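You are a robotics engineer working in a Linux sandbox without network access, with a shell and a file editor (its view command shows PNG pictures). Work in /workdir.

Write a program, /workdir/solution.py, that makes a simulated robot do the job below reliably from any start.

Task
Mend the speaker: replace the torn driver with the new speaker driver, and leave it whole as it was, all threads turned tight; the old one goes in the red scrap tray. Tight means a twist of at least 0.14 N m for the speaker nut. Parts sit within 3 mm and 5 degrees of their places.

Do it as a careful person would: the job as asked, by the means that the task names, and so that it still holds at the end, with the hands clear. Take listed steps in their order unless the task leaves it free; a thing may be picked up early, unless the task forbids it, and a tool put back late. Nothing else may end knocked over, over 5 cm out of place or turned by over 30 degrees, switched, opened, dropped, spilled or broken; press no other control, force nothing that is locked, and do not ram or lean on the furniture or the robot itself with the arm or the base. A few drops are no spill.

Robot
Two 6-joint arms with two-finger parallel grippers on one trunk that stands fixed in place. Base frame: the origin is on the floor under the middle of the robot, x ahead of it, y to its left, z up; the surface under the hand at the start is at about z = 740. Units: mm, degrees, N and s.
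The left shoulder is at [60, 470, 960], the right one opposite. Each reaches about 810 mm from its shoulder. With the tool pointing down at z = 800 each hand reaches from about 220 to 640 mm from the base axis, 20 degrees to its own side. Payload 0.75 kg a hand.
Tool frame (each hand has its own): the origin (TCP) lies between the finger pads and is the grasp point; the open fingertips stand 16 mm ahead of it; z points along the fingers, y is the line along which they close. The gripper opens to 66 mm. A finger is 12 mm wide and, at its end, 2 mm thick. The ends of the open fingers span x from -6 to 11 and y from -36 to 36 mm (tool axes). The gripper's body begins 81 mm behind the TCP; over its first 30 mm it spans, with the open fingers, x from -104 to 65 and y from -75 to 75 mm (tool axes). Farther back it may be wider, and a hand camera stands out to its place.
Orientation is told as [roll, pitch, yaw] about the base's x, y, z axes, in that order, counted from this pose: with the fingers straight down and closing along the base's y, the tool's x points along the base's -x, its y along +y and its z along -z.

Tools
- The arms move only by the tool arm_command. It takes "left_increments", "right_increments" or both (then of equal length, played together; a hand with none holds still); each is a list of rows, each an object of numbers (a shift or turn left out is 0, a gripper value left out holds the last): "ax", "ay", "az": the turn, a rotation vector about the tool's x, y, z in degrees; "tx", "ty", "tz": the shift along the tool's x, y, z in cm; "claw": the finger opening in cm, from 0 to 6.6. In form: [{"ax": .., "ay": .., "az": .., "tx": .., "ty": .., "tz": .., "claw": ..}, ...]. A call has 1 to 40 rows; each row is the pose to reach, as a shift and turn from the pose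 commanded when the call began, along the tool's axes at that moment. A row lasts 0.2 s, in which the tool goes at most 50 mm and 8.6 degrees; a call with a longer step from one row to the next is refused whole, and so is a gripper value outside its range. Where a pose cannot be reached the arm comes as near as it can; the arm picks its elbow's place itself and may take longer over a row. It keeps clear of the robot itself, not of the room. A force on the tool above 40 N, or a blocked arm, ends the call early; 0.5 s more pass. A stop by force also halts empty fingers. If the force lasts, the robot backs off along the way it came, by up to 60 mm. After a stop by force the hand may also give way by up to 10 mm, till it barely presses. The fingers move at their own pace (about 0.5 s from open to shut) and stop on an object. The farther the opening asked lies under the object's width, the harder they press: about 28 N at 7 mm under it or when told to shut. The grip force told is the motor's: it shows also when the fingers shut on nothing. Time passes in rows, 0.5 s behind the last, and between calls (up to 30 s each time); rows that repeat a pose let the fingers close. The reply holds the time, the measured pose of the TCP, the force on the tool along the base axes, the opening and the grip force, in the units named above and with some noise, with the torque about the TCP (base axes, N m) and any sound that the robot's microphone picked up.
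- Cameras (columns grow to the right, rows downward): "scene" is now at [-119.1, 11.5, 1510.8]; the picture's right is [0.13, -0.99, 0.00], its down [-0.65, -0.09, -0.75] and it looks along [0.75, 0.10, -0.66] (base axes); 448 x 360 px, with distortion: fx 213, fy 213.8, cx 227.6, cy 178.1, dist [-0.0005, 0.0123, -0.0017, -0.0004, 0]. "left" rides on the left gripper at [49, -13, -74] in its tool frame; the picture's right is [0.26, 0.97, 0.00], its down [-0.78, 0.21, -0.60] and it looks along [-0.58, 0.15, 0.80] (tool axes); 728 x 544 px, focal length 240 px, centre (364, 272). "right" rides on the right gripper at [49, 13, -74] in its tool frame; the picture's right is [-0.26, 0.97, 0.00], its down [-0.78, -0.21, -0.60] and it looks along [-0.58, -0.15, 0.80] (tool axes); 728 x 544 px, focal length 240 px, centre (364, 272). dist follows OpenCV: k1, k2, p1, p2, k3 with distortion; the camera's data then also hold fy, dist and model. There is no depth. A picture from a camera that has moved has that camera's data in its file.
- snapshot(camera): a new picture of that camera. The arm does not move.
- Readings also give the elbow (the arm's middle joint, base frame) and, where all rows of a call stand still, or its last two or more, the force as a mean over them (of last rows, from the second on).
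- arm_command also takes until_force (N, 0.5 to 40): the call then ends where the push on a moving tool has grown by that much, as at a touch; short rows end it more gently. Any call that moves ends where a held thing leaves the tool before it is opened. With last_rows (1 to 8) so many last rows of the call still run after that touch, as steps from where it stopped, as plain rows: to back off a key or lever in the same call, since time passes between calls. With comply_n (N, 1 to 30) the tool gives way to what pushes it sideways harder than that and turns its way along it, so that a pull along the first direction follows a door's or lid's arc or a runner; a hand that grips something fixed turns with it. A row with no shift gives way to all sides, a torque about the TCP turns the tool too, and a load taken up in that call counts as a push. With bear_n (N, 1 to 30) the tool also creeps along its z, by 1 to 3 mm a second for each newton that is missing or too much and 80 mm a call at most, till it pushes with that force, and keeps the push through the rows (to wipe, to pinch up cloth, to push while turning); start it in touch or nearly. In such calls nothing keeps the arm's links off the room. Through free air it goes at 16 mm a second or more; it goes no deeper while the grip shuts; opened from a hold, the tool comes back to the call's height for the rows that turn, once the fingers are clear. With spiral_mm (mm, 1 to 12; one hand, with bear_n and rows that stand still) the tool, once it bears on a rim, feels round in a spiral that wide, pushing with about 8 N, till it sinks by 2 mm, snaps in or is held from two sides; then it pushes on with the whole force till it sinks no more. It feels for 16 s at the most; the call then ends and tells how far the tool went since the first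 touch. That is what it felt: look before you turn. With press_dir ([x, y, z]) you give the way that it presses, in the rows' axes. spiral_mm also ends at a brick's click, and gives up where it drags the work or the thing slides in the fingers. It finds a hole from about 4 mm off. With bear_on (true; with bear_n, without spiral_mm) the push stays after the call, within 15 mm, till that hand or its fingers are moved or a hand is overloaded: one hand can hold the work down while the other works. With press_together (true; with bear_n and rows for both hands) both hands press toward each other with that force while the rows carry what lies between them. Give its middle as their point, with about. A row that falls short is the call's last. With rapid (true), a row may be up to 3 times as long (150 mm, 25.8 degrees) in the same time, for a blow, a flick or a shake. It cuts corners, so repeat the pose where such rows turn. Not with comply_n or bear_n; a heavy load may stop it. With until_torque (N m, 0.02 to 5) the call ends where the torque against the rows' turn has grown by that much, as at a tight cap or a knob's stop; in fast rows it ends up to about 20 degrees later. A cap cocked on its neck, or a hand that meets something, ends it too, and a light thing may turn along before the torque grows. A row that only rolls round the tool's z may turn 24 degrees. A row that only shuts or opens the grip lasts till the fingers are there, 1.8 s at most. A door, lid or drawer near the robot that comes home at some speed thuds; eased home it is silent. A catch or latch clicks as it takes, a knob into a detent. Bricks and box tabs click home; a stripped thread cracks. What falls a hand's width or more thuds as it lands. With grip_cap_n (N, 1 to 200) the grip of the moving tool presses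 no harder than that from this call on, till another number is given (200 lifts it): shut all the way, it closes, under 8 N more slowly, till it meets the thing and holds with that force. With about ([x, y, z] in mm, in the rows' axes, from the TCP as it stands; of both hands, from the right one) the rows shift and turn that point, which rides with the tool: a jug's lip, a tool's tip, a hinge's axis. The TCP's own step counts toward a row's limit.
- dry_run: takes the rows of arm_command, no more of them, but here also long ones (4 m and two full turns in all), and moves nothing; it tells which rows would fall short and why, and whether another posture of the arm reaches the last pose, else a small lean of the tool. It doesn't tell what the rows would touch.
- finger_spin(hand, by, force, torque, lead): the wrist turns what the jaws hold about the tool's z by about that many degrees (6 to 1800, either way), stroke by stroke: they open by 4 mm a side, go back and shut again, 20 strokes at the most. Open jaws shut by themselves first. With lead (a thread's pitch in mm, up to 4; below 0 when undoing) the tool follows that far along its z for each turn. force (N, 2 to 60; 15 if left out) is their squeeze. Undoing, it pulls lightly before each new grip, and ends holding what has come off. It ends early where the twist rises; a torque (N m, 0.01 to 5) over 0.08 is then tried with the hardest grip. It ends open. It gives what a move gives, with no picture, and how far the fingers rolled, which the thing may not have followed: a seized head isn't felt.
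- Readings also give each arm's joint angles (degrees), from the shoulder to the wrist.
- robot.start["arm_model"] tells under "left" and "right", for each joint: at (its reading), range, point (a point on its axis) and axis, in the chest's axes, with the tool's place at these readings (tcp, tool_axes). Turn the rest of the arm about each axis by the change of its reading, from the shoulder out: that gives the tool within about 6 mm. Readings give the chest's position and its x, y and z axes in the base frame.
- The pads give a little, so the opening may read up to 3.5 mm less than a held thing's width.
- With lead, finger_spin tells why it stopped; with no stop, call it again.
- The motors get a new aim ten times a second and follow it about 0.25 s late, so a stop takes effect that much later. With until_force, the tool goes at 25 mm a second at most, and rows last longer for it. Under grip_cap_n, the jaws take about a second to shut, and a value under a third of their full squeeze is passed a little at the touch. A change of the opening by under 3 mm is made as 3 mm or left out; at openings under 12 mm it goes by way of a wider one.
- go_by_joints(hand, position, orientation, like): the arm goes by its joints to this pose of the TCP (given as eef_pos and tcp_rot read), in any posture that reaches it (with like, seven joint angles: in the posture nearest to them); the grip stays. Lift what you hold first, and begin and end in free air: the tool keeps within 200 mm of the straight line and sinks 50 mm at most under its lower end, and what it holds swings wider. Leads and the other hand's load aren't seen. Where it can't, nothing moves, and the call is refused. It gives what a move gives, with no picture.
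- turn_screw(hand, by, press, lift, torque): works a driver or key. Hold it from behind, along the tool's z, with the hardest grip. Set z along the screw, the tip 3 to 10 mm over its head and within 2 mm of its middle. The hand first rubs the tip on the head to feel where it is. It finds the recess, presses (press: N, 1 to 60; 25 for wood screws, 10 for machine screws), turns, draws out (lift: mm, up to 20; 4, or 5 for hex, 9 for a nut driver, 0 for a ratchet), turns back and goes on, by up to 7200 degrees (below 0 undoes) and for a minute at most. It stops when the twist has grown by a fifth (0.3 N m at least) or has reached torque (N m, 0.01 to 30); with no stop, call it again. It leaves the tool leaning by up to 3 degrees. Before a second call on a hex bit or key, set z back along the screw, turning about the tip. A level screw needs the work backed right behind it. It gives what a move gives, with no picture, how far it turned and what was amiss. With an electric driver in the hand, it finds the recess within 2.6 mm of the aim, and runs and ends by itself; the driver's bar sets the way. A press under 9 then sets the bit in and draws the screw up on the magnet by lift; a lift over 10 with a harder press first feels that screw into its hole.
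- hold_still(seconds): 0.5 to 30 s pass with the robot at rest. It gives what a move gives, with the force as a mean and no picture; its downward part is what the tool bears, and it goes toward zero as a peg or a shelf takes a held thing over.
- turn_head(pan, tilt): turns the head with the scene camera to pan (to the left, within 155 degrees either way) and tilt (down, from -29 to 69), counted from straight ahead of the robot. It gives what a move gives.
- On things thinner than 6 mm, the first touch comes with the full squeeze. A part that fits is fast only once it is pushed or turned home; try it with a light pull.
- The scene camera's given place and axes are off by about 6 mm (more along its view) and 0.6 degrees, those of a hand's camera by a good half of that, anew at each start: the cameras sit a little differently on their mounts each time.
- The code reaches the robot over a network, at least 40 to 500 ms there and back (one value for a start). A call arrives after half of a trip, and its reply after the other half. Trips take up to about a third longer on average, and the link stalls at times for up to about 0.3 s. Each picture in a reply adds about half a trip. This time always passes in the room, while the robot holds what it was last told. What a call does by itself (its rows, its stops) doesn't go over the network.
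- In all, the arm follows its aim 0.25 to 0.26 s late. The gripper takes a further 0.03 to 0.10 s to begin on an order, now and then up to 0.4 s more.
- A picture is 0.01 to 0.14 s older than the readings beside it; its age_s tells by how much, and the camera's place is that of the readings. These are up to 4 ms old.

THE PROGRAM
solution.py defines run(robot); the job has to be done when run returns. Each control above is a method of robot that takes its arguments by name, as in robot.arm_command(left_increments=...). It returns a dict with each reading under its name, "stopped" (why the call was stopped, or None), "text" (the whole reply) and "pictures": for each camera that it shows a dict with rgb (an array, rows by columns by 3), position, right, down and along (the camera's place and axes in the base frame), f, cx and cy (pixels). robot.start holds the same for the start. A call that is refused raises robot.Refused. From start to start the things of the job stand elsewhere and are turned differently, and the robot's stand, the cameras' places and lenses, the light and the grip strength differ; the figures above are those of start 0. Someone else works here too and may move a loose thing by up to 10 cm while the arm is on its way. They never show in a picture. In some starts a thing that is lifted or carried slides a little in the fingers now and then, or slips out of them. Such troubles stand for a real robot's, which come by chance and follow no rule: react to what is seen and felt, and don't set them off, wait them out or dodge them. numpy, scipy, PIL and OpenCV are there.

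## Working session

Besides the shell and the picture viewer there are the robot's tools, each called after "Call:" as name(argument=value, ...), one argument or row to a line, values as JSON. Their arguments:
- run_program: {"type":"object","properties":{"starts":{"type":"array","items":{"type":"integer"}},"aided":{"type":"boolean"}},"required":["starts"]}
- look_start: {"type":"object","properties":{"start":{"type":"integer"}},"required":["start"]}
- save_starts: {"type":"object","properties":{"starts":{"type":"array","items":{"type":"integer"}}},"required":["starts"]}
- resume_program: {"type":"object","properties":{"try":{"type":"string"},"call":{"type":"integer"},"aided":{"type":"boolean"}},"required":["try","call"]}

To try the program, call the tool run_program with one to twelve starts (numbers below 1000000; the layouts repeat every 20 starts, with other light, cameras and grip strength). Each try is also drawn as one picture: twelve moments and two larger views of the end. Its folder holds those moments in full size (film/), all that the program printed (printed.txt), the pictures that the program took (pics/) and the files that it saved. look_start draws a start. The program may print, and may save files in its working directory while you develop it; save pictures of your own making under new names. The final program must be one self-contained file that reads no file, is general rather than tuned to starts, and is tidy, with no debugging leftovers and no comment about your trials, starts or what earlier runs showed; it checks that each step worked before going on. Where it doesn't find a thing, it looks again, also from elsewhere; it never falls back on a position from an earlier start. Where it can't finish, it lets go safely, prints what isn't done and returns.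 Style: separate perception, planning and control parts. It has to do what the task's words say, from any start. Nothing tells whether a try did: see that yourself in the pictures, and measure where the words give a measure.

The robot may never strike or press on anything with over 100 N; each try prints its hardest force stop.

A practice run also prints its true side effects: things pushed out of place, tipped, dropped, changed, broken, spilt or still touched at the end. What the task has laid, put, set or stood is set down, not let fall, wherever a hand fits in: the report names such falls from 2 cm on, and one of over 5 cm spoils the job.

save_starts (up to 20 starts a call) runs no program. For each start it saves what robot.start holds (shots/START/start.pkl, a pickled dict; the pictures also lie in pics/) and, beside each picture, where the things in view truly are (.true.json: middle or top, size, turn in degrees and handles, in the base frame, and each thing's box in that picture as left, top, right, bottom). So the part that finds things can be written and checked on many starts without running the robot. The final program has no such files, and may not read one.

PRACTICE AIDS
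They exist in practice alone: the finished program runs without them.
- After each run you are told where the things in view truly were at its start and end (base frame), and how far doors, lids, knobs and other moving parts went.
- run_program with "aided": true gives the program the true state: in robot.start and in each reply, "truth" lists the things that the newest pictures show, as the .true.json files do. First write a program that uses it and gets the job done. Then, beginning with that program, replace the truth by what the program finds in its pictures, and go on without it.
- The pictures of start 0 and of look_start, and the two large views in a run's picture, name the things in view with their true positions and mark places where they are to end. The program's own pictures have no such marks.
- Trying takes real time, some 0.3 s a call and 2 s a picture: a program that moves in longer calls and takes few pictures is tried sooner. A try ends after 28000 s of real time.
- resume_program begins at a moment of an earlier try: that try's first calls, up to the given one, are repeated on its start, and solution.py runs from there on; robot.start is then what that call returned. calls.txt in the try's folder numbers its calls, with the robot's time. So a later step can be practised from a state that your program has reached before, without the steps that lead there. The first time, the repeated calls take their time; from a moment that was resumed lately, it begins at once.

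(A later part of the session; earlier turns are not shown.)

```bash
cd /workdir && cat src/48_repair* src/05_debug*
```

```text
# =============================================================================
# Control: the steps of the repair
# =============================================================================

STROKE = (-135.0, 135.0)        # the last joint's angles between which a nut is turned; rising undoes it
THREAD, PITCH = 5.0, 0.8        # how far a nut rises till it is free, and with each turn
LIGHT, HARD = 3.5, 22.0         # how far under a nut's width the fingers are told to go
SNUG, TIGHT = 0.07, 0.21        # twists, in N m, at which a nut touches the plate and is safely tight
FEELING = 5.0                   # the push with which a part feels for its seat
NUDGES = [(0, 0), (2, 0), (-2, 0), (0, 2), (0, -2)]


class Repair(Mechanic):
    """Each step brings the speaker one stage on, checks that, and may be called again after a trouble."""

    def __init__(self, robot):
        super().__init__(robot)
        self.home = self.work = None
        self.fast = False           # has the grille snapped in again?

    def take_stock(self):
        kit = self.kit
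        wanted = ((kit.speaker, BOARD), (kit.spare, BOARD), (kit.tray, TABLE))
        for hand in self.hands:
            self.park(hand)
        view = self.sight.overview()
        for thing, level in wanted:
            self.sight.spot(view, thing, level)
        for thing, level in wanted[:2]:
            self.locate(thing, level)
        self.bench = Bench(view, kit)
        self.work = self.bench.work_place()

    def make_room(self):
        """Moves the new driver if it lies where the speaker is to be opened, or too far from there."""
        spare, blocked = self.kit.spare, work_footprints(self.kit, self.work)
        if spare.pose is None or touches(spare, blocked) or not can_take(self.kit, self.left, spare, spare.pose):
            plan = plan_handing(self.bench, self.hands, spare, self.left, (spare.pose or self.work).p[:2], blocked)
            if plan:
                self.shift(plan[0], spare, plan[1])
        if spare.pose is None or touches(spare, blocked):
            raise Trouble("the new driver is in the way")

    def carry_speaker(self, target):
        speaker = self.kit.speaker
        hand = next((hand for hand in self.hands if can_put(self.kit, hand, speaker, target)), None)
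        if hand is None:
            raise Trouble("the speaker is out of reach")
        self.shift(hand, speaker, target)
        hand.move(hand.pose.raised(50))
        self.check(hand, speaker)

    def bring_speaker(self):
        speaker = self.kit.speaker
        if speaker.pose:
            self.survey.face(speaker, self.work.yaw)
            self.home = self.home or speaker.pose
            self.make_room()
        self.carry_speaker(self.work)

    def return_speaker(self):
        self.carry_speaker(self.home)

    def set_aside(self, part, offset):
        """Puts a part on a free place, near one given in the speaker's frame."""
        self.hand_on(part, self.left, self.kit.speaker.pose.apply([*offset, 0])[:2])

    def remove_grille(self):
        if self.kit.grille.seated:
            self.pull_grille()
        if self.left.held:
            self.set_aside(self.kit.grille, (0, -110))

    def pull_grille(self):
        """The right hand holds the speaker down by its end, while the left pulls harder and harder."""
        kit, left, right = self.kit, self.left, self.right
        holding, pulling = tool_pose((-48, 0, 29), 0, 55), grip_pose(kit.grille, 0, -22)
        before = holding @ Pose((0, 0, -80))
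        self.hover(left, kit.grille, pulling)
        self.cross(right, kit.speaker.pose @ tool_pose((-165, 0, 135), 0, 45), OPEN)
        self.check(right, kit.speaker)
        right.move(kit.speaker.pose @ before)
        self.sight.look(right, kit.speaker, 0)
        right.settle(kit.speaker.pose @ before)
        try:
            right.reach(kit.speaker.pose @ holding, pace=10.0)
            right.grip(0)
            right.bear(-8.0)
            if abs(right.opening - kit.speaker.width) > 4:
                raise Trouble("the fingers did not get the speaker")
            self.close_on(left, kit.grille, pulling)
            start = left.pose
            for pull in np.arange(5.0, 34.0, 2.0):
                if -right.lift < min(pull + 2, 24) and right.force[2] < 28:
                    right.bear(max(right.lift - 6, -25))
                left.bear(pull, 2)
                if "pop" in left.text or left.pose.p[2] > start.p[2] + 9:
                    break
            else:
                self.let_go(left, kit.grille)
                raise Trouble("the grille did not come off")
            kit.set_seated(kit.grille, False)
            left.lift = kit.grille.weight
            left.glide(start.raised(52), 8.0)
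        finally:
            right.bear(0.0)
            right.grip(OPEN)
            right.reach(kit.speaker.pose @ before, kit.speaker.pose @ before.shifted((-40, 0, 40)), pace=15.0)
            self.survey.loosen(kit.speaker, 3.0)
        self.park(right)

    def nut_height(self, nut):
        return (self.kit.where(nut) @ grip_pose(nut)).p[2]

    def check_pinch(self, nut):
        hand = self.left
        if not -4 < hand.opening - nut.width < 3 or abs(hand.pose.p[2] - self.nut_height(nut)) > 4.5:
            self.leave_nut(nut)
            raise Trouble("the fingers did not hold the nut")

    def regrip(self, nut, angle, squeeze):
        """Takes a new grip on a nut, with the last joint at this angle.

        A grip across the last one brings the nut onto the wrist's axis.
        """
        hand = self.left
        hand.lift = 0.0
        hand.send([hand.upright(self.nut_height(nut))] * 2, nut.width + 24)
        hand.roll(angle, self.nut_height(nut))
        hand.grip(nut.width - squeeze)
        self.check_pinch(nut)

    def twist(self, nut, by, pace=22.9, **options):
        """Turns the gripped nut out (or in) by up to one stroke and this many degrees; False if it grew stiff."""
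        hand, start = self.left, self.left.q[5]
        hand.lift = 0.0 if by > 0 else -2.0
        free = hand.roll(np.clip(start + by, *STROKE), self.nut_height(nut), pace, **options)
        nut.proud += PITCH * (hand.q[5] - start) / 360
        note("   proud", round(nut.proud, 2))  # DBG
        self.check_pinch(nut)
        return free

    def centre_on_nut(self, nut):
        """Lowers the fingers round a nut on its stud and grips it."""
        hand = self.left
        self.hover(hand, nut, grip_pose(nut))
        hand.glide(self.kit.where(nut) @ grip_pose(nut), 4.0, 8)
        hand.grip(nut.width - LIGHT)
        self.check_pinch(nut)

    def leave_nut(self, nut):
        self.survey.swing(self.kit.speaker, self.kit.where(nut).p, 6.0)
        self.survey.loosen(self.kit.speaker, 2.0)
        self.let_go(self.left, nut)

    def comes_up(self):
        """Tries with a light pull whether the gripped nut is free; if not, the hand eases off again."""
        hand, start = self.left, self.left.pose
        hand.glide(start, lift=4.0)
        note("PULL", round(hand.pose.p[2] - start.p[2], 1), hand.force)  # DBG
        if hand.force[2] > -2.6:
            return True
        hand.glide(start, calming=6, lift=0.0)
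        return False

    def undo_nut(self, nut):
        hand = self.left
        self.centre_on_nut(nut)
        self.regrip(nut, hand.q[5] - 90, HARD)
        self.twist(nut, 90, 8.0)
        for _ in range(20):
            left = max(90.0, (THREAD + 0.2 - nut.proud) * 360 / PITCH)
            last = left <= STROKE[1] - STROKE[0]
            self.regrip(nut, STROKE[0], HARD if last else LIGHT)
            self.twist(nut, 360 if last else left)
            nut.proud = min(nut.proud, THREAD)
            if last and self.comes_up():
                self.survey.swing(self.kit.speaker, self.kit.where(nut).p, 6.0)
                hand.held, hand.hold = nut, grip_pose(nut).inverse()
                return self.take_up(hand, 12.0)
        self.leave_nut(nut)
        raise Trouble("a nut did not come free")

    def look_along(self, x):
        """Looks along the speaker with the left hand, from over this place on it."""
        self.travel(self.left, self.kit.speaker.pose @ tool_pose((x, 0, 150)))
        self.check(self.left, self.kit.speaker)

    def remove_nut(self, nut):
        if nut.seated:
            self.undo_nut(nut)
        if self.left.held:
            self.look_along(nut.seat.p[0] / 2 - 55)
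            self.set_aside(nut, (135, 30))

    def remove_plate(self):
        plate = self.kit.plate
        if plate.seated:
            self.pick(Carry(self.left, plate, grip_pose(plate), None))
        if self.left.held:
            self.set_aside(plate, (200, -60))

    def find_torn(self):
        kit, hand = self.kit, self.left
        for x, rise in ((-20, 130), (0, 110), (-40, 150), (20, 120)):
            self.travel(hand, kit.speaker.pose @ tool_pose((x, 0, rise)), OPEN)
            view = self.sight.view(hand)
            well = self.sight.observe(hand, view, kit.speaker) and self.sight.torn_well(hand, view)
            if well:
                return kit.set_well(well)
        raise Trouble("the torn driver was not found")

    def scrap_torn(self):
        kit, hand = self.kit, self.right
        if not hand.held:
            self.locate(kit.tray, TABLE)
        self.fetch(hand, kit.torn, kit.tray.pose.raised(TRAY_FLOOR))
        self.survey.loosen(kit.tray, 2.0)
        self.travel(hand, kit.tray.pose.raised(TRAY_FLOOR + 90) @ hand.hold.inverse())
        self.check(hand, kit.tray)
        self.put(hand, kit.tray.pose.raised(TRAY_FLOOR))

    def align(self, part, rise):
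        """Looks at the speaker and the held part together; returns the tool's pose with the part seated."""
        kit, hand = self.kit, self.left

        def goal():
            return kit.speaker.pose @ part.seat.raised(part.proud) @ hand.hold.inverse()

        self.survey.loosen(kit.speaker, 1.0)
        for aside in (0, 0) if part.round else (70, -50):
            spot = goal().raised(rise).shifted(kit.speaker.pose.R[:, 1] * aside)
            self.travel(hand, spot) if np.linalg.norm(spot.p - hand.pose.p) > 125 else hand.move(spot)
            if aside <= 0:
                hand.glide(spot, 8.0)
            view = self.sight.view(hand)
            self.sight.inspect(hand, view)
            if not self.sight.observe(hand, view, kit.speaker):
                self.locate(kit.speaker)
                raise Trouble("the speaker was not where it had been")
        return goal()

    def feel_in(self, part, goal, ledge, depth):
        """Presses the held part on a ledge over its seat, here and round about, till it sinks this deep past it."""
        hand = self.left
        for nudge in NUDGES:
            hand.lift = part.weight
            hand.glide(goal.shifted(self.kit.speaker.pose.R @ [*nudge, ledge + 1]), 2.5, 6, part.weight - FEELING)
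            note("STAGE", ledge, nudge, goal.step_to(hand.pose).round(1), hand.force, truth_now(self, part))  # DBG
            if hand.pose.p[2] < goal.p[2] + ledge - depth:
                return True
        return False

    def insert(self, part, ledges):
        """Lowers the held part onto its seat; ledges are the heights over it at which it may catch."""
        hand = self.left
        clear = max(ledges[0], STUD_TOP - part.seat.p[2] - part.proud) + 8
        for depth in (3.7, 3.0, 2.2):
            goal = self.align(part, clear)
            hand.move(goal.raised(clear))
            hand.settle(goal.raised(ledges[0] + 6))
            if all(self.feel_in(part, goal, ledge, depth) for ledge in ledges):
                return hand.glide(goal, 2.5, 6)
            hand.lift = part.weight
            hand.glide(goal.raised(clear), 4.0, 8)
        raise Trouble(f"the {part.name} did not go onto its seat")

    def fit(self, part, stages):
        """Takes a part from the board and lowers it into its place in the speaker."""
        self.fetch(self.left, part, self.kit.speaker.pose @ part.seat.raised(part.proud), True)
        self.insert(part, stages)

    def leave(self, part):
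        self.kit.set_seated(part, True)
        self.survey.loosen(self.kit.speaker, 1.5)
        self.let_go(self.left, part)

    def confirm(self, part):
        """Looks how a part sits in the speaker."""
        hand = self.left
        for rise, back in ((30, 0), (55, -25)):
            self.travel(hand, (self.kit.where(part) @ grip_pose(part).shifted((back, 0, rise))), OPEN)
            view = self.sight.view(hand)
            error = self.sight.part_error(hand, view, part) if self.sight.observe(hand, view, self.kit.speaker) else None
            if error is not None:
                return error
        raise Trouble(f"the {part.name} does not show in its place")

    def fit_spare(self):
        spare = self.kit.spare
        if not spare.seated:
            self.fit(spare, (DECK - DRIVER_SEAT, 6))
            self.leave(spare)
        self.confirm(spare)

    def fit_plate(self):
        plate = self.kit.plate
        if not plate.seated:
            self.fit(plate, (STUD_TOP - PLATE_SEAT, 6))
            self.leave(plate)
        self.confirm(plate)

    def start_nut(self, nut):
        """Sets a nut on its stud and turns it in till it holds."""
        hand = self.left
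        nut.proud = THREAD
        self.fit(nut, (STUD_TOP - NUT_SEAT - THREAD,))
        start = hand.q[5]
        hand.roll(STROKE[0], hand.pose.p[2])
        turned = start - hand.q[5]
        if self.comes_up():
            hand.lift = nut.weight
            hand.move(hand.pose.raised(10))
            raise Trouble("a nut did not catch its thread")
        self.kit.set_seated(nut, True)
        nut.proud -= PITCH * turned / 360
        hand.held = None

    def run_down(self, nut, gap):
        """Turns a nut in till it stands this gap over its seat; False if it grew stiff before."""
        if nut.seated:
            self.centre_on_nut(nut)
            self.regrip(nut, self.left.q[5] - 90, LIGHT)
        else:
            self.start_nut(nut)
        while nut.proud > gap + 0.05:
            self.regrip(nut, STROKE[1], LIGHT)
            if not self.twist(nut, (gap - nut.proud) * 360 / PITCH, **({"until_torque": SNUG} if nut.proud < 1.6 else {})):
                return False
        return True

    def place_nut(self, nut):
        """The plate would tip under one nut alone, so the first one stops just short of it."""
        self.run_down(nut, 0.5)
        self.leave_nut(nut)

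    def tighten_nut(self, nut):
        hand = self.left
        self.run_down(nut, -2.0)
        self.regrip(nut, STROKE[1], HARD)
        for t in (0.1, 0.15, 0.2, 0.25) + ((0.3, 0.35, 0.45) if nut is self.kit.nuts[0] else ()):
            free = self.twist(nut, -60, 2.0, until_torque=t)
            c = hand.q + hand.lag - [0, 0, 0, 0, 0, 2.5]
            hand.send([c] * 4)
            if free:
                break
            hand.send([c + [0, 0, 0, 0, 0, 1.0]] * 2, 30)
            hand.grip(0)
        self.leave_nut(nut)

    def press_home(self):
        """Pushes harder and harder, till the grille snaps in; tells whether it did."""
        hand, start = self.left, self.left.pose
        for push in np.arange(6.0, 36.0, 2.0):
            hand.bear(-push, 2)
            snapped = "snap" in hand.text
            if snapped or hand.force[2] > 34.5 or hand.pose.p[2] < start.p[2] - 9:
                break
        hand.bear(0.0)
        return snapped

    def fit_grille(self):
        grille, hand = self.kit.grille, self.left
        if not grille.seated:
            self.fit(grille, (STUD_TOP - SEAM, NUT_SEAT - SEAM, PLATE_SEAT - SEAM))
            self.fast = "snap" in hand.text or self.press_home()
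            self.leave(grille)
        self.confirm(grille)
        if not self.fast:
            top = self.kit.where(grille) @ tool_pose(UP * (GRILLE_HEIGHT + FINGERTIP))
            hand.move(top.raised(12), opening=20.0)
            hand.glide(top, 2.5, 6, -FEELING)
            self.fast = "snap" in hand.text or self.press_home()
            hand.reach(top.raised(25))
        if not self.fast:
            raise Trouble("the grille did not snap in")

    def stand_back(self):
        for hand in self.hands:
            self.park(hand)

    def recover(self, trouble):
        """Makes the hands and the notes on the things fit for another go at a step."""
        if isinstance(trouble, Slipped):
            hand, thing = trouble.hand, trouble.hand.held
            place = hand.pose @ hand.hold
            self.kit.set_seated(thing, False)
            self.survey.place(thing, Pose.level([*place.p[:2], BOARD], place.yaw), 30.0, hand)
            self.let_go(hand, thing)
            self.locate(thing)


def steps(repair):
    first, second = repair.kit.nuts
    return [("finding the speaker and the new driver", repair.take_stock),
            ("bringing the speaker within reach of both hands", repair.bring_speaker),
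            ("taking the grille off", repair.remove_grille),
            ("taking the first nut off", lambda: repair.remove_nut(first)),
            ("taking the second nut off", lambda: repair.remove_nut(second)),
            ("taking the clamp plate off", repair.remove_plate),
            ("finding the torn driver", repair.find_torn),
            ("putting the torn driver in the scrap tray", repair.scrap_torn),
            ("fitting the new driver", repair.fit_spare),
            ("fitting the clamp plate", repair.fit_plate),
            ("screwing the first nut on", lambda: repair.place_nut(first)),
            ("screwing the second nut on and tight", lambda: repair.tighten_nut(second)),
            ("screwing the first nut tight", lambda: repair.tighten_nut(first)),
            ("pressing the grille on", repair.fit_grille),
            ("putting the speaker back", repair.return_speaker),
            ("drawing the hands back", repair.stand_back)]


def attempt(repair, step, tries=5):
    """Does a step, again after each trouble; returns the last trouble if it never worked."""
    trouble = None
    for _ in range(tries):
        try:
            if trouble:
                repair.recover(trouble)
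            step()
            return None
        except (Trouble, repair.robot.Refused) as caught:
            trouble = caught
            note("TROUBLE", caught)  # DBG
    return trouble


def run(robot):
    robot = Counted(robot)  # DBG
    repair = Repair(robot)
    first, repair = restore(robot, repair)  # DBG
    todo = steps(repair)
    for index, (name, step) in enumerate(todo):
        if not checkpoint(index, first, name, repair):  # DBG
            continue  # DBG
        trouble = attempt(repair, step)
        if trouble:
            print(f"Stopped, as {trouble}. Not done: " + "; ".join(name for name, _ in todo[index:]) + ".")
            return
    print("The speaker is mended and the torn driver lies in the scrap tray.")
import pickle, time, os
_LOG = open('log.txt', 'w')
_T0 = time.time()
def note(*a):
    print(*a, file=_LOG); _LOG.flush()
def extra(rep):
    return ' | '.join(l.split('; the commanded')[0] for l in rep['text'].split('\n') if not l.startswith(('left_', 'right_', 'chest', 'head pan', 'time:', 'stops so far')) and 'joints allow' not in l)
def things(rep):
    return [(t['name'].replace('speaker ',''), t['centre'], t['yaw'], t['tilt']) for t in rep.get('truth') or [] if 'centre' in t and not any(w in t['name'] for w in ('leaflet', 'board', 'tray'))]
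np.set_printoptions(precision=2,suppress=True,linewidth=220)
_N=[0]
def show(view,hand,thing,outline,match,screens,text):
    _N[0]+=1;n=_N[0]
    note(f"SEE {n} {hand.side[0]} {thing.name} n={match.count} share={match.share:.2f} {text}")
    im=view.raw[0]['rgb'][:,:,::-1].copy()
    P,nn,s,f=edge_shifts(view,outline,match.pose,2.5,screens)
    if len(P):
        for q,a,b in zip(view.project(P),f,s): cv2.circle(im,(int(q[0]*8),int(q[1]*8)),9,(0,0,255) if not a else (0,255,0) if abs(b)<1 else (0,200,255),-1,cv2.LINE_AA,3)
    im=cv2.rotate(im,cv2.ROTATE_180);cv2.putText(im,f"{n} {thing.name} {match.share:.2f}",(5,22),0,0.7,(0,255,255),2)
    cv2.imwrite(f'see{n:03d}.jpg',im,[cv2.IMWRITE_JPEG_QUALITY,80])
def verify(view,hand,thing):
    name={'speaker':'speaker body','grille':'speaker grille','clamp plate':'driver clamp','nut':'speaker nut','new driver':'speaker driver'}.get(thing.name,thing.name)
    T=[t for t in view.raw[2] or [] if t['name']==name and 'centre' in t]
    e=''
    if T:
        t=min(T,key=lambda t:np.linalg.norm(t['centre'][:2]-thing.pose.p[:2]));e=f"err {(thing.pose.p[:2]-t['centre'][:2]).round(1)} {0 if thing.round else wrap(thing.pose.yaw-t['yaw'],180):.1f}"
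    note(f"    at {thing.pose.p.round(1)} {thing.pose.yaw:.1f} off {hand.offset.round(1)} {e}")
RESUME=None
STOP=99
_C=[0]
def calls(): return _C[0]
class Counted:
    def __init__(s,r):
        s.r=r;s.start=pickle.load(open(os.path.dirname(RESUME)+'/start.pkl','rb')) if RESUME else r.start;s.Refused=r.Refused
        pickle.dump(s.start,open('start.pkl','wb'))
    def __getattr__(s,k):
        f=getattr(s.r,k)
        def g(**a):
            rep=f(**a);_C[0]+=1;s.last=rep;return rep
        return g
class _P(pickle.Pickler):
    def persistent_id(s,o):
        if isinstance(o,Counted): return 'robot'
        if isinstance(o,type) and globals().get(o.__name__) is o and o.__module__==Pose.__module__: return o.__name__
        if isinstance(o,Outline):
            for k in ('CLOSED','PLATED','BARE','GRILLE','PLATE','NUT','DRIVER','TORN','TRAY'):
                if globals()[k] is o: return k
def restore(robot,repair):
    if not RESUME: return 0,repair
    class U(pickle.Unpickler):
        def persistent_load(s,k): return robot if k=='robot' else globals()[k]
    i,c,n,r=U(open(RESUME,'rb')).load();_C[0]=c;_N[0]=n
    for k,v in vars(repair).items(): vars(r).setdefault(k,v)
    for a,b in zip(r.kit.things,repair.kit.things):
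        for k,v in vars(b).items():
            if k in('tip_z','weight') or k not in vars(a): setattr(a,k,v)
    for a,b in zip(r.hands,repair.hands):
        for k,v in vars(b).items(): vars(a).setdefault(k,v)
    r.left.partner,r.right.partner=r.right,r.left
    for n in r.kit.nuts: n.outline=NUT
    return i,r
def checkpoint(i,first,name,repair):
    if i<first or i>STOP: return False
    WATCH[1:]={2:['speaker grille'],3:['speaker nut'],4:['speaker nut'],5:['driver clamp'],7:['torn driver'],8:['speaker driver'],9:['driver clamp'],10:['speaker nut','driver clamp'],11:['speaker nut','driver clamp'],12:['speaker nut','driver clamp'],13:['speaker grille']}.get(i,[])
    note(f"==== STEP {i} {name} call {calls()} real {time.time()-_T0:.0f} cpu {time.process_time():.0f}")
    with open(f'ck{i:02d}.pkl','wb') as f: _P(f).dump((i,calls(),_N[0],repair))
    return True
TNAME={'speaker':'speaker body','grille':'speaker grille','clamp plate':'driver clamp','nut':'speaker nut','new driver':'speaker driver'}
def truth_now(rep,part):
    T=rep.robot.last.get('truth') or []
    B=[t for t in T if t['name']=='speaker body'];P=[t for t in T if t['name']==TNAME.get(part.name,part.name)]
    if not B or not P: return ''
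    b=Pose.level([*B[0]['centre'][:2],BOARD],rep.kit.speaker.pose.yaw+wrap(B[0]['yaw']-rep.kit.speaker.pose.yaw,180))
    P=[(b.local(np.array(t['centre'])-UP*part.height/2)-part.seat.p,t) for t in P]
    d,t=min(P,key=lambda x:np.linalg.norm(x[0]))
    return f"true {d.round(1)} yaw {t['yaw']} tilt {t['tilt']} body {B[0]['centre']} {B[0]['yaw']} {B[0]['tilt']}"

WATCH=['speaker body']
def brief(rep):
    return ' '.join(f"<{t['name'].split()[-1]} {' '.join(str(round(v,1)) for v in t['centre'])} y{t['yaw']} t{t['tilt']}>" for t in rep.get('truth') or [] if t['name'] in WATCH and 'centre' in t)
```

Call:
run_program(
  starts=[5,13],
  aided=true,
)

```text
start 5: the program ran to its end; ended at 1319 s after 517 calls; force stops 0; side effects: none; picture: runs/028_start5/film.png
truly, at the start (base frame, mm): speaker body middle [462.0, 209.0, 789.0], turned -113.0 degrees; speaker driver middle [336.0, 98.0, 763.0], turned 37.0 degrees; speaker grille middle [462.0, 209.0, 817.0], turned -113.0 degrees; red scrap tray top [452.0, -304.0, 744.0], turned -117.0 degrees; work board middle [479.0, 125.0, 745.0], turned -89.0 degrees; speaker leaflet middle [652.0, 128.0, 883.0], turned -89.0 degrees; scrap tray middle [452.0, -304.0, 750.0], turned -117.0 degrees
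truly, at the end (base frame, mm): speaker body middle [467.0, 206.0, 789.0], turned -112.0 degrees; speaker grille middle [467.0, 206.0, 817.0], turned -112.0 degrees; torn driver middle [454.0, -306.0, 757.0], turned -142.0 degrees; red scrap tray top [454.0, -303.0, 744.0], turned -117.0 degrees; scrap tray middle [454.0, -303.0, 750.0], turned -117.0 degrees
The speaker is mended and the torn driver lies in the scrap tray.

start 13: the program ran to its end; ended at 1376 s after 568 calls; force stops 0; side effects: none; picture: runs/028_start13/film.png
truly, at the start (base frame, mm): speaker body middle [448.0, 166.0, 789.0], turned -133.0 degrees; speaker driver middle [498.0, -118.0, 763.0], turned -148.0 degrees; speaker grille middle [448.0, 166.0, 817.0], turned -133.0 degrees; red scrap tray top [436.0, -394.0, 744.0], turned -122.0 degrees; work board middle [521.0, 68.0, 745.0], turned -86.0 degrees; scrap tray middle [436.0, -394.0, 750.0], turned -122.0 degrees; speaker leaflet middle [695.0, 81.0, 883.0], turned -86.0 degrees
truly, at the end (base frame, mm): speaker body middle [321.0, 96.0, 789.0], turned -101.0 degrees; speaker driver middle [326.0, 123.0, 798.0], turned -105.0 degrees; speaker driver middle [316.0, 70.0, 798.0], turned 23.0 degrees; driver clamp middle [321.0, 95.0, 816.0], turned -101.0 degrees; speaker nut middle [334.0, 165.0, 826.0], turned -69.0 degrees; speaker nut middle [308.0, 27.0, 826.0], turned -146.0 degrees; speaker grille middle [521.0, 127.0, 771.0], turned -89.0 degrees; torn driver middle [438.0, -395.0, 757.0], turned 178.0 degrees; red scrap tray top [439.0, -393.0, 744.0], turned -122.0 degrees; work board middle [522.0, 68.0, 745.0], turned -86.0 degrees; scrap tray middle [439.0, -393.0, 750.0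], turned -122.0 degrees; speaker leaflet middle [695.0, 81.0, 883.0], turned -86.0 degrees
Stopped, as the fingers did not hold the nut. Not done: screwing the second nut on and tight; screwing the first nut tight; pressing the grille on; putting the speaker back; drawing the hands back.
```

```bash
cd /workdir && cat src/10_geometry.py src/20_camera.py src/22_parts.py src/23_kit.py
```

```text
"""Mend the speaker: open it, swap the torn driver for the new one and close it again.

Units are mm, degrees, N and s; places are in the robot's base frame.
"""
import cv2
import numpy as np
from scipy.optimize import least_squares
from scipy.spatial import ConvexHull
from scipy.spatial.transform import Rotation

# =============================================================================
# Geometry
# =============================================================================

UP = np.array([0.0, 0.0, 1.0])
TOOL_DOWN = np.diag([-1.0, 1.0, -1.0])


class Trouble(Exception):
    """A step did not work."""


class Slipped(Trouble):
    """The thing in a hand has left the fingers."""

    def __init__(self, message, hand):
        super().__init__(message)
        self.hand = hand


def unit(v):
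    v = np.asarray(v, float)
    return v / np.maximum(np.linalg.norm(v, axis=-1, keepdims=True), 1e-12)


def turn(vector):
    """Rotation matrix of a rotation vector in degrees."""
    return cv2.Rodrigues(np.radians(np.asarray(vector, float)))[0]


def turn_vector(matrix):
    return Rotation.from_matrix(matrix).as_rotvec(degrees=True)


def wrap(angle, period=360.0):
    return (angle + period / 2) % period - period / 2


class Pose:
    """A rigid placement: position p and axes R (as columns)."""

    def __init__(self, p=(0, 0, 0), R=None):
        self.p = np.array(p, float)
        self.R = np.eye(3) if R is None else np.array(R, float)

    @staticmethod
    def level(p, yaw=0.0):
        return Pose(p, turn(UP * yaw))

    @property
    def yaw(self):
        return float(np.degrees(np.arctan2(self.R[1, 0], self.R[0, 0])))

    @property
    def tilt(self):
        return float(np.degrees(np.arccos(min(1.0, abs(self.R[2, 2])))))

    def __matmul__(self, other):
        return Pose(self.p + self.R @ other.p, self.R @ other.R)

    def inverse(self):
        return Pose(-self.R.T @ self.p, self.R.T)

    def apply(self, points):
        return np.asarray(points, float) @ self.R.T + self.p

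    def local(self, points):
        return (np.asarray(points, float) - self.p) @ self.R

    def shifted(self, by):
        return Pose(self.p + by, self.R)

    def raised(self, by):
        return self.shifted(UP * by)

    def spun(self, by):
        return Pose(self.p, turn(UP * by) @ self.R)

    def moved(self, step):
        """Shifted by step[:3] and turned about its own origin by step[3:], in the outer axes."""
        return Pose(self.p + step[:3], turn(step[3:]) @ self.R)

    def step_to(self, other):
        return np.r_[other.p - self.p, turn_vector(other.R @ self.R.T)]


def tool_pose(p, yaw=0.0, lean=0.0):
    """Fingers down, turned by yaw; lean swings them forward, away from the camera's side."""
    return Pose(p, turn(UP * yaw) @ turn([0, -lean, 0]) @ TOOL_DOWN)


class Solid:
    """A convex body, used to tell what it hides from a camera and what comes near it."""

    def __init__(self, corners, margin=0.0):
        self.planes = ConvexHull(np.asarray(corners, float)).equations - [0, 0, 0, margin]

    @staticmethod
    def box(half_x, half_y, bottom, top, margin=0.0):
        return Solid([(x, y, z) for x in (-half_x, half_x) for y in (-half_y, half_y)
                      for z in (bottom, top)], margin)

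    @staticmethod
    def drum(radius, bottom, top, margin=0.0):
        angles = np.radians(np.arange(0, 360, 30))
        return Solid([(radius * np.cos(a), radius * np.sin(a), z) for a in angles
                      for z in (bottom, top)], margin)

    def gaps(self, pose, points):
        """About how far these points lie outside the body."""
        return (pose.local(points) @ self.planes[:, :3].T + self.planes[:, 3]).max(axis=-1)

    def hides(self, pose, eye, points):
        eye, points = pose.local(eye), pose.local(points)
        start = self.planes[:, :3] @ eye + self.planes[:, 3]
        rate = (points - eye) @ self.planes[:, :3].T
        rate[np.abs(rate) < 1e-9] = 1e-9
        crossing = -start / rate
        enter = np.where(rate < 0, crossing, 0.0).max(axis=1)
        leave = np.where(rate > 0, crossing, 1.0).min(axis=1)
        return np.maximum(enter, 0.0) < np.minimum(leave, 1.0)


class Chain:
    """Kinematics of one arm, from the model that the robot tells."""

    JOINTS = [0, 1, 3, 4, 5, 6]

    def __init__(self, start, side):
        model = start["arm_model"][side]
        chest = Pose(start["chest position"], np.array(start["chest axes"], float).T)
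        self.rest = np.array(model["at"], float)[self.JOINTS]
        self.limits = np.array(model["range"], float)[self.JOINTS]
        self.points = chest.apply(np.array(model["point"])[self.JOINTS])
        self.axes = unit(np.array(model["axis"])[self.JOINTS] @ chest.R.T)
        u, _, v = np.linalg.svd(chest.R @ np.array(model["tool_axes"]).T)
        self.tool = Pose(chest.apply(model["tcp"]), u @ v)
        self.shoulder = self.points[1]

    def forward(self, q):
        """The tool's pose and how it changes (mm, degrees) per degree of each joint."""
        R, p = np.eye(3), np.zeros(3)
        points, axes = np.zeros((6, 3)), np.zeros((6, 3))
        for i in range(6):
            points[i], axes[i] = R @ self.points[i] + p, R @ self.axes[i]
            R = R @ turn(self.axes[i] * (q[i] - self.rest[i]))
            p = points[i] - R @ self.points[i]
        tool = Pose(p, R) @ self.tool
        return tool, np.vstack([np.radians(np.cross(axes, tool.p - points).T), axes.T])

    def pose(self, q):
        return self.forward(q)[0]

    def solve(self, pose, seed):
        """Joint angles near the seed for this pose, or None if there are none."""
        q = np.array(seed, float)
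        for _ in range(40):
            tool, jacobian = self.forward(q)
            error = tool.step_to(pose)
            if np.abs(error).max() < 2e-3:
                return q
            step = np.linalg.solve(jacobian.T @ jacobian + 1e-4 * np.eye(6), jacobian.T @ error)
            q += step * min(1.0, 20.0 / np.abs(step).max())
        return None

    def wrist(self, pose):
        """The way from the shoulder to the wrist with the tool in this pose."""
        return pose.p - pose.R[:, 2] * np.linalg.norm(self.tool.p - self.points[4]) - self.shoulder

    def posture(self, pose):
        """The elbow-up posture for this pose, or None if it is out of reach."""
        wrist = self.wrist(pose)
        heading = np.degrees(np.arctan2(wrist[1], wrist[0])) * np.sign(self.axes[0, 2])
        seed = np.array([heading, 20.0, 85.0, 0.0, 70.0, 0.0])
        twist = turn_vector(self.pose(seed).R.T @ pose.R)[2]
        seed[5] = twist * np.sign(self.axes[5] @ self.tool.R[:, 2])
        q = self.solve(pose, seed)
        if q is not None:
            q[[3, 5]] = wrap(q[[3, 5]])
        return q

    def slack(self, q):
        """Degrees that this posture keeps from the nearest joint limit."""
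        if q is None:
            return -np.inf
        return float(min((q - self.limits[:, 0]).min(), (self.limits[:, 1] - q).min()))


# =============================================================================
# Perception: cameras
# =============================================================================

MIRROR = np.array([1.0, -1.0, 1.0])

# Edges of the +y finger in the tool's frame, y counted from half the opening:
# the two ends, a point in the material beside the edge, and the number of samples.
FINGER_EDGES = [
    ((-3.24, 0.64, 9.11), (-21.98, 5.81, -43.19), (3.4, 1.7, -2.9), 16),
    ((6.03, 0.02, 15.89), (0.87, -0.05, 15.76), (3.4, 1.7, -2.9), 4),
    ((8.57, 2.65, 16.30), (18.02, 21.73, -29.45), (3.4, 1.7, -2.9), 16),
    ((14.51, 7.67, -55.75), (1.51, 7.38, -55.85), (1.3, 6.9, -61.9), 6),
    ((9.95, 6.36, -40.62), (7.48, 4.26, -25.70), (21.7, 19.6, -39.0), 8),
    ((15.13, 7.25, -48.15), (10.06, 6.58, -42.74), (21.7, 19.6, -39.0), 4),
    ((-18.02, 7.67, -65.13), (-18.11, 7.61, -59.15), (1.3, 6.9, -61.9), 4),
]
FINGER_PARTS = [
    [(-1, 0, 16), (8.5, 0, 16), (-1, 2.6, 16), (8.5, 2.6, 16), (-23, 6, -45), (15, 6, -45),
     (19, 23, -31), (-23, 27, -45)],
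    [(19, 20, -29), (29, 30, -42), (29, 30, -56), (22, 8, -48), (22, 8, -70), (-23, 6, -43),
     (-23, 6, -80), (-23, 60, -80), (27, 60, -70), (27, 60, -45)],
]


def sample(image, pixels):
    pixels = np.asarray(pixels, np.float32)
    return cv2.remap(image, pixels[..., 0], pixels[..., 1], cv2.INTER_LINEAR, borderMode=cv2.BORDER_REPLICATE)


def peaks(profiles, places):
    """Where each row of profiles is highest, between its samples, and how high."""
    best = np.clip(profiles.argmax(axis=1), 1, len(places) - 2)
    before, top, after = (profiles[np.arange(len(best)), best + k] for k in (-1, 0, 1))
    part = np.clip(0.5 * (before - after) / np.minimum(before - 2 * top + after, -1e-9), -1, 1)
    return places[best] + part * (places[1] - places[0]), top


class Lens:
    """A pinhole camera; its frame has x to the right, y down and z along the view."""

    def __init__(self, picture):
        self.f, self.centre = float(picture["f"]), np.array([picture["cx"], picture["cy"]], float)
        self.size = np.array(picture["rgb"].shape[1::-1])

    def project(self, camera, points):
        seen = camera.local(points)
        return seen[..., :2] / np.maximum(seen[..., 2:], 1.0) * self.f + self.centre

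    def rays(self, camera, pixels):
        flat = (np.asarray(pixels, float) - self.centre) / self.f
        return np.concatenate([flat, np.ones_like(flat[..., :1])], axis=-1) @ camera.R.T

    def on_level(self, camera, pixels, height):
        rays = self.rays(camera, pixels)
        return camera.p + rays * (height - camera.p[2]) / np.minimum(rays[..., 2:], -1e-3)

    def inside(self, pixels, margin=4):
        return ((pixels > margin) & (pixels < self.size - 1 - margin)).all(axis=-1)


def told_pose(picture):
    """The camera's pose as the robot tells it with a picture."""
    u, _, v = np.linalg.svd(np.c_[picture["right"], picture["down"], picture["along"]])
    return Pose(picture["position"], u @ v)


def nominal_mount(side):
    """A hand camera's place in the tool's frame, as designed."""
    sign = -1 if side == "left" else 1
    along = unit([-0.577, -0.153 * sign, 0.8025])
    down = unit(np.cross(along, [-0.256 * sign, 0.9666, 0]))
    return Pose([48.7, 12.9 * sign, -73.8], np.c_[np.cross(down, along), down, along])


def finger_samples(opening):
    """Points on both fingers' edges, the edges' directions and points in the material."""
    rows = [np.r_[np.add(a, share * np.subtract(b, a)), unit(np.subtract(b, a)), solid]
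            for a, b, solid, count in FINGER_EDGES for share in np.linspace(0, 1, count)]
    rows = np.array(rows).reshape(-1, 3, 3) + np.array([[0, 1, 0], [0, 0, 0], [0, 1, 0]]) * opening / 2
    return np.vstack([rows, rows * MIRROR]).transpose(1, 0, 2)


def finger_solids(opening):
    return [Solid((np.array(part) + [0, opening / 2, 0]) * flip, 1.0)
            for part in FINGER_PARTS for flip in (1, MIRROR)]


def fit_mount(side, picture, opening):
    """Finds a hand camera's true place from the fingers in its picture; also the share of edges found."""
    lens, nominal = Lens(picture), nominal_mount(side)
    image = cv2.GaussianBlur(picture["rgb"].max(axis=2).astype(np.float32), (0, 0), 0.7)
    points, directions, solid = finger_samples(opening)
    spread = np.array([5, 5, 5, 0.5, 0.5, 0.5])
    change = np.zeros(6)
    for reach in (40, 25, 14, 8, 4):
        mount = nominal.moved(change)
        pixels = lens.project(mount, points)
        normals = unit(lens.project(mount, points + 0.01 * directions) - pixels)[:, ::-1] * [-1, 1]
        normals *= np.sign(((pixels - lens.project(mount, solid)) * normals).sum(axis=1))[:, None]
        places = np.arange(-reach - 2, reach + 2.01, 0.5)
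        profiles = sample(image, pixels[:, None] + places[:, None] * normals[:, None])
        shifts, steps = peaks((profiles[:, 4:] - profiles[:, :-4]) * (profiles[:, :-4] < 110), places[2:-2])
        found = (steps > 14) & lens.inside(pixels)
        targets = pixels + shifts[:, None] * normals

        def misses(x):
            gaps = ((lens.project(nominal.moved(x), points) - targets) * normals).sum(axis=1)
            return np.r_[gaps[found], 0.5 * x / spread]

        change = least_squares(misses, change, loss="cauchy", f_scale=max(reach / 4, 0.5)).x
    return nominal.moved(change), float((np.abs(misses(change)[:-6]) < 1.0).sum() / len(points))


# =============================================================================
# Perception: what the parts look like
# =============================================================================

TABLE, BOARD = 740.0, 750.0
TRAY_FLOOR = 4.0
SEAM = 46.0              # heights over the speaker's foot: where the grille meets the body,
DECK = 51.0              # the deck with the wells,
PLATE_SEAT = 61.0        # the underside of the clamp plate,
NUT_SEAT = 70.0          # its top,
STUD_TOP = 79.0          # and the tips of the studs
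GRILLE_HEIGHT, PLATE_HEIGHT, DRIVER_HEIGHT, NUT_HEIGHT = 42.0, 9.0, 26.0, 12.0
DRIVER_SEAT = PLATE_SEAT - DRIVER_HEIGHT
WELL_X, STUD_X = 27.0, 70.0

SOLID, DARK, TEAL, BRIGHT, BRASS, BROWN, RED = range(7)


class Outline:
    """Points on a part's edges, in its own frame (origin under its middle, x along it).

    Each edge parts a high from a low region of one colour layer; high and low lead from the
    edge into them, at most by depth. An edge counts only where its wall faces the camera.
    """

    FIELDS = ("points", "tangents", "high", "low", "wall", "depth", "layer")

    def __init__(self, *fields):
        for name, values in zip(self.FIELDS, fields):
            setattr(self, name, values)

    def __add__(self, other):
        return Outline(*(np.concatenate([getattr(self, n), getattr(other, n)]) for n in self.FIELDS))

    def __getitem__(self, chosen):
        return Outline(*(getattr(self, n)[chosen] for n in self.FIELDS))

    def __len__(self):
        return len(self.points)

    def at(self, x, z):
        moved = self[:]
        moved.points = self.points + [x, 0, z]
        return moved

    def faces(self, eye):
        """Which edges show from these eye positions, given in the part's frame."""
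        towards = unit(np.asarray(eye)[..., None, :] - self.points)
        from_above = (towards[..., 2] > 0.12) | (self.high[:, 2] != 0)
        return from_above & (((towards * self.wall).sum(axis=-1) > 0.06) | ~self.wall.any(axis=1))


def edge(kind, layer, z, radius, half_x=None, half_y=None, depth=8.0):
    """A level edge round a circle or a rounded rectangle.

    Kinds: "face" bounds a top, "hole" an opening in it, "far" a top where it stands out against
    the background, "foot" and "brim" the lower and upper end of a wall's colour.
    """
    straight = np.array([(half_x or radius) - radius, (half_y or radius) - radius])
    per_corner = int(np.clip(radius / 1.3, 3, 9))
    points, normals = [], []
    for quarter, corner in enumerate(([1, 1], [-1, 1], [-1, -1], [1, -1])):
        for angle in np.radians(90 * (quarter + (np.arange(per_corner) + 0.5) / per_corner)):
            normals.append([np.cos(angle), np.sin(angle)])
            points.append(straight * corner + radius * np.array(normals[-1]))
    for axis, spacing in ((0, 3.0), (1, 7.0)):
        length = straight[1 - axis]
        for sign in (1, -1):
            for along in np.linspace(-length, length, int(2 * length / spacing)):
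                normals.append(np.roll([sign, 0], axis))
                points.append(np.roll([sign * (straight[axis] + radius), along], axis))
    count = len(points)
    out, up = np.c_[normals, np.zeros(count)], np.tile(UP, (count, 1))
    high, low, wall = {"face": (-out, out, 0 * out), "hole": (out, -out, 0 * out), "far": (-out, out, -out),
                       "foot": (up, out, out), "brim": (-up, up, out)}[kind]
    return Outline(np.c_[points, np.full(count, z)], np.cross(UP, out), high, low, wall,
                   np.full(count, depth), np.full(count, layer))


def ends(outline):
    return outline[np.abs(outline.tangents[:, 1]) > 0.5]


def sides(outline):
    return outline[np.abs(outline.tangents[:, 1]) <= 0.5]


CASE = (6.0, 90.0, 27.8)
GRILLE = edge("far", DARK, GRILLE_HEIGHT - 1, *CASE, depth=20) + edge("foot", DARK, 0, *CASE, depth=20)
PLATE_TOP = (sides(edge("face", BRIGHT, PLATE_HEIGHT, 5.8, 83.0, 23.0))
             + ends(edge("far", BRIGHT, PLATE_HEIGHT, 5.8, 83.0, 23.0))
             + edge("hole", BRIGHT, PLATE_HEIGHT, 15.8, depth=5).at(WELL_X, 0)
             + edge("hole", BRIGHT, PLATE_HEIGHT, 15.8, depth=5).at(-WELL_X, 0))
PLATE = PLATE_TOP + edge("far", SOLID, PLATE_HEIGHT, 5.8, 83.0, 23.0) + edge("foot", SOLID, 0, 5.8, 83.0, 23.0)
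NUT = edge("far", BRASS, NUT_HEIGHT - 0.5, 11.0, depth=6) + edge("foot", BRASS, 0.8, 11.0, depth=6)
CONE = edge("hole", BRIGHT, DRIVER_HEIGHT - 0.8, 16.2, depth=2) + edge("face", BRIGHT, DRIVER_HEIGHT - 1.9, 5.1, depth=4)
DRIVER = CONE + edge("far", SOLID, DRIVER_HEIGHT - 0.6, 20.0, depth=10)
TORN_TOP = edge("hole", BROWN, DRIVER_HEIGHT - 0.8, 16.2, depth=2) + edge("far", BROWN, DRIVER_HEIGHT - 0.4, 20.0, depth=2)
TORN = TORN_TOP + edge("foot", BROWN, 16.3, 20.0, depth=2)
TRAY = edge("far", RED, 20.0, 8.0, 45.0, 50.0, depth=20) + edge("foot", RED, 0, 8.0, 45.0, 50.0, depth=15)

FOOT = edge("foot", TEAL, 0, *CASE, depth=20)
CLOSED = FOOT + edge("brim", TEAL, SEAM, *CASE, depth=20) + edge("far", DARK, SEAM + GRILLE_HEIGHT - 1, *CASE, depth=20)
NEAR_END = ends(edge("brim", TEAL, SEAM, 4.0, 87.3, 25.0, depth=6))
PLATED = FOOT + NEAR_END + PLATE_TOP.at(0, PLATE_SEAT)
BARE = (FOOT + NEAR_END + sides(edge("far", DARK, SEAM, 6.0, 89.5, 27.3, depth=20))
        + ends(edge("far", DARK, DECK - 0.7, 4.0, 87.3, 25.0, depth=20)))
WELL = edge("face", TEAL, DECK - 0.5, 14.2, depth=6)


class Thing:
    """A thing of the job: its looks, its size, how it is gripped and where it is."""

    def __init__(self, name, outline, size, tip_z=0.0, weight=0.0, seat=None):
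        self.name, self.outline, self.weight = name, outline, weight
        self.tip_z = tip_z                          # how far over its foot the fingertips hold it
        self.half, self.height = np.array(size[:2]) / 2, size[2]
        self.width, self.round = size[1], size[0] == size[1]
        self.solid = (Solid.drum(self.half[0], 0, self.height, 1.0) if self.round
                      else Solid.box(*self.half, 0, self.height, 1.0))
        self.pose = None                            # where it stands; None while it is unseen, held or seated
        self.seat = seat and Pose(seat)             # its place in the speaker's frame
        self.seated = seat is not None
        self.proud = 0.0                            # how far over that place it stands


class Kit:
    """The things of the job, and which of them sit in the speaker."""

    def __init__(self):
        self.speaker = Thing("speaker", CLOSED, (180, 56, SEAM + GRILLE_HEIGHT), 33.0, 7.5)
        self.grille = Thing("grille", GRILLE, (180, 56, GRILLE_HEIGHT), 10.0, 1.0, (0, 0, SEAM))
        self.plate = Thing("clamp plate", PLATE, (166, 46, PLATE_HEIGHT), 1.5, 0.5, (0, 0, PLATE_SEAT))
        self.nuts = [Thing("nut", NUT, (22, 22, NUT_HEIGHT), 2.0, 0.2, (x, 0, NUT_SEAT)) for x in (-STUD_X, STUD_X)]
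        self.torn = Thing("torn driver", TORN, (40, 40, DRIVER_HEIGHT), 18.5, 0.5)
        self.spare = Thing("new driver", DRIVER, (40, 40, DRIVER_HEIGHT), 18.5, 0.5)
        self.tray = Thing("scrap tray", TRAY, (90, 100, 20.0))
        self.things = [self.speaker, self.grille, self.plate, *self.nuts, self.torn, self.spare, self.tray]

    def where(self, thing):
        return self.speaker.pose @ thing.seat.raised(thing.proud) if thing.seated else thing.pose

    def standing(self, *but):
        return [thing for thing in self.things if thing.pose is not None and thing not in but]

    def screens(self, *but):
        return [(thing.solid, thing.pose) for thing in self.standing(*but)]

    def set_well(self, x):
        """Notes which well holds the torn driver."""
        self.torn.seat = self.spare.seat = Pose((x, 0, DRIVER_SEAT))
        self.set_seated(self.torn, True)

    def set_seated(self, thing, seated):
        """Notes that a part has gone into the speaker or come out, which changes the speaker's looks."""
        thing.seated, thing.pose = seated, None
        self.speaker.outline = CLOSED if self.grille.seated else PLATED if self.plate.seated else BARE
        if self.speaker.outline is BARE and self.torn.seat:
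            x = self.torn.seat.p[0]
            well = (TORN_TOP.at(x, DRIVER_SEAT) if self.torn.seated
                    else CONE.at(x, DRIVER_SEAT) if self.spare.seated else WELL.at(x, 0))
            self.speaker.outline = BARE + CONE.at(-x, DRIVER_SEAT) + well
```

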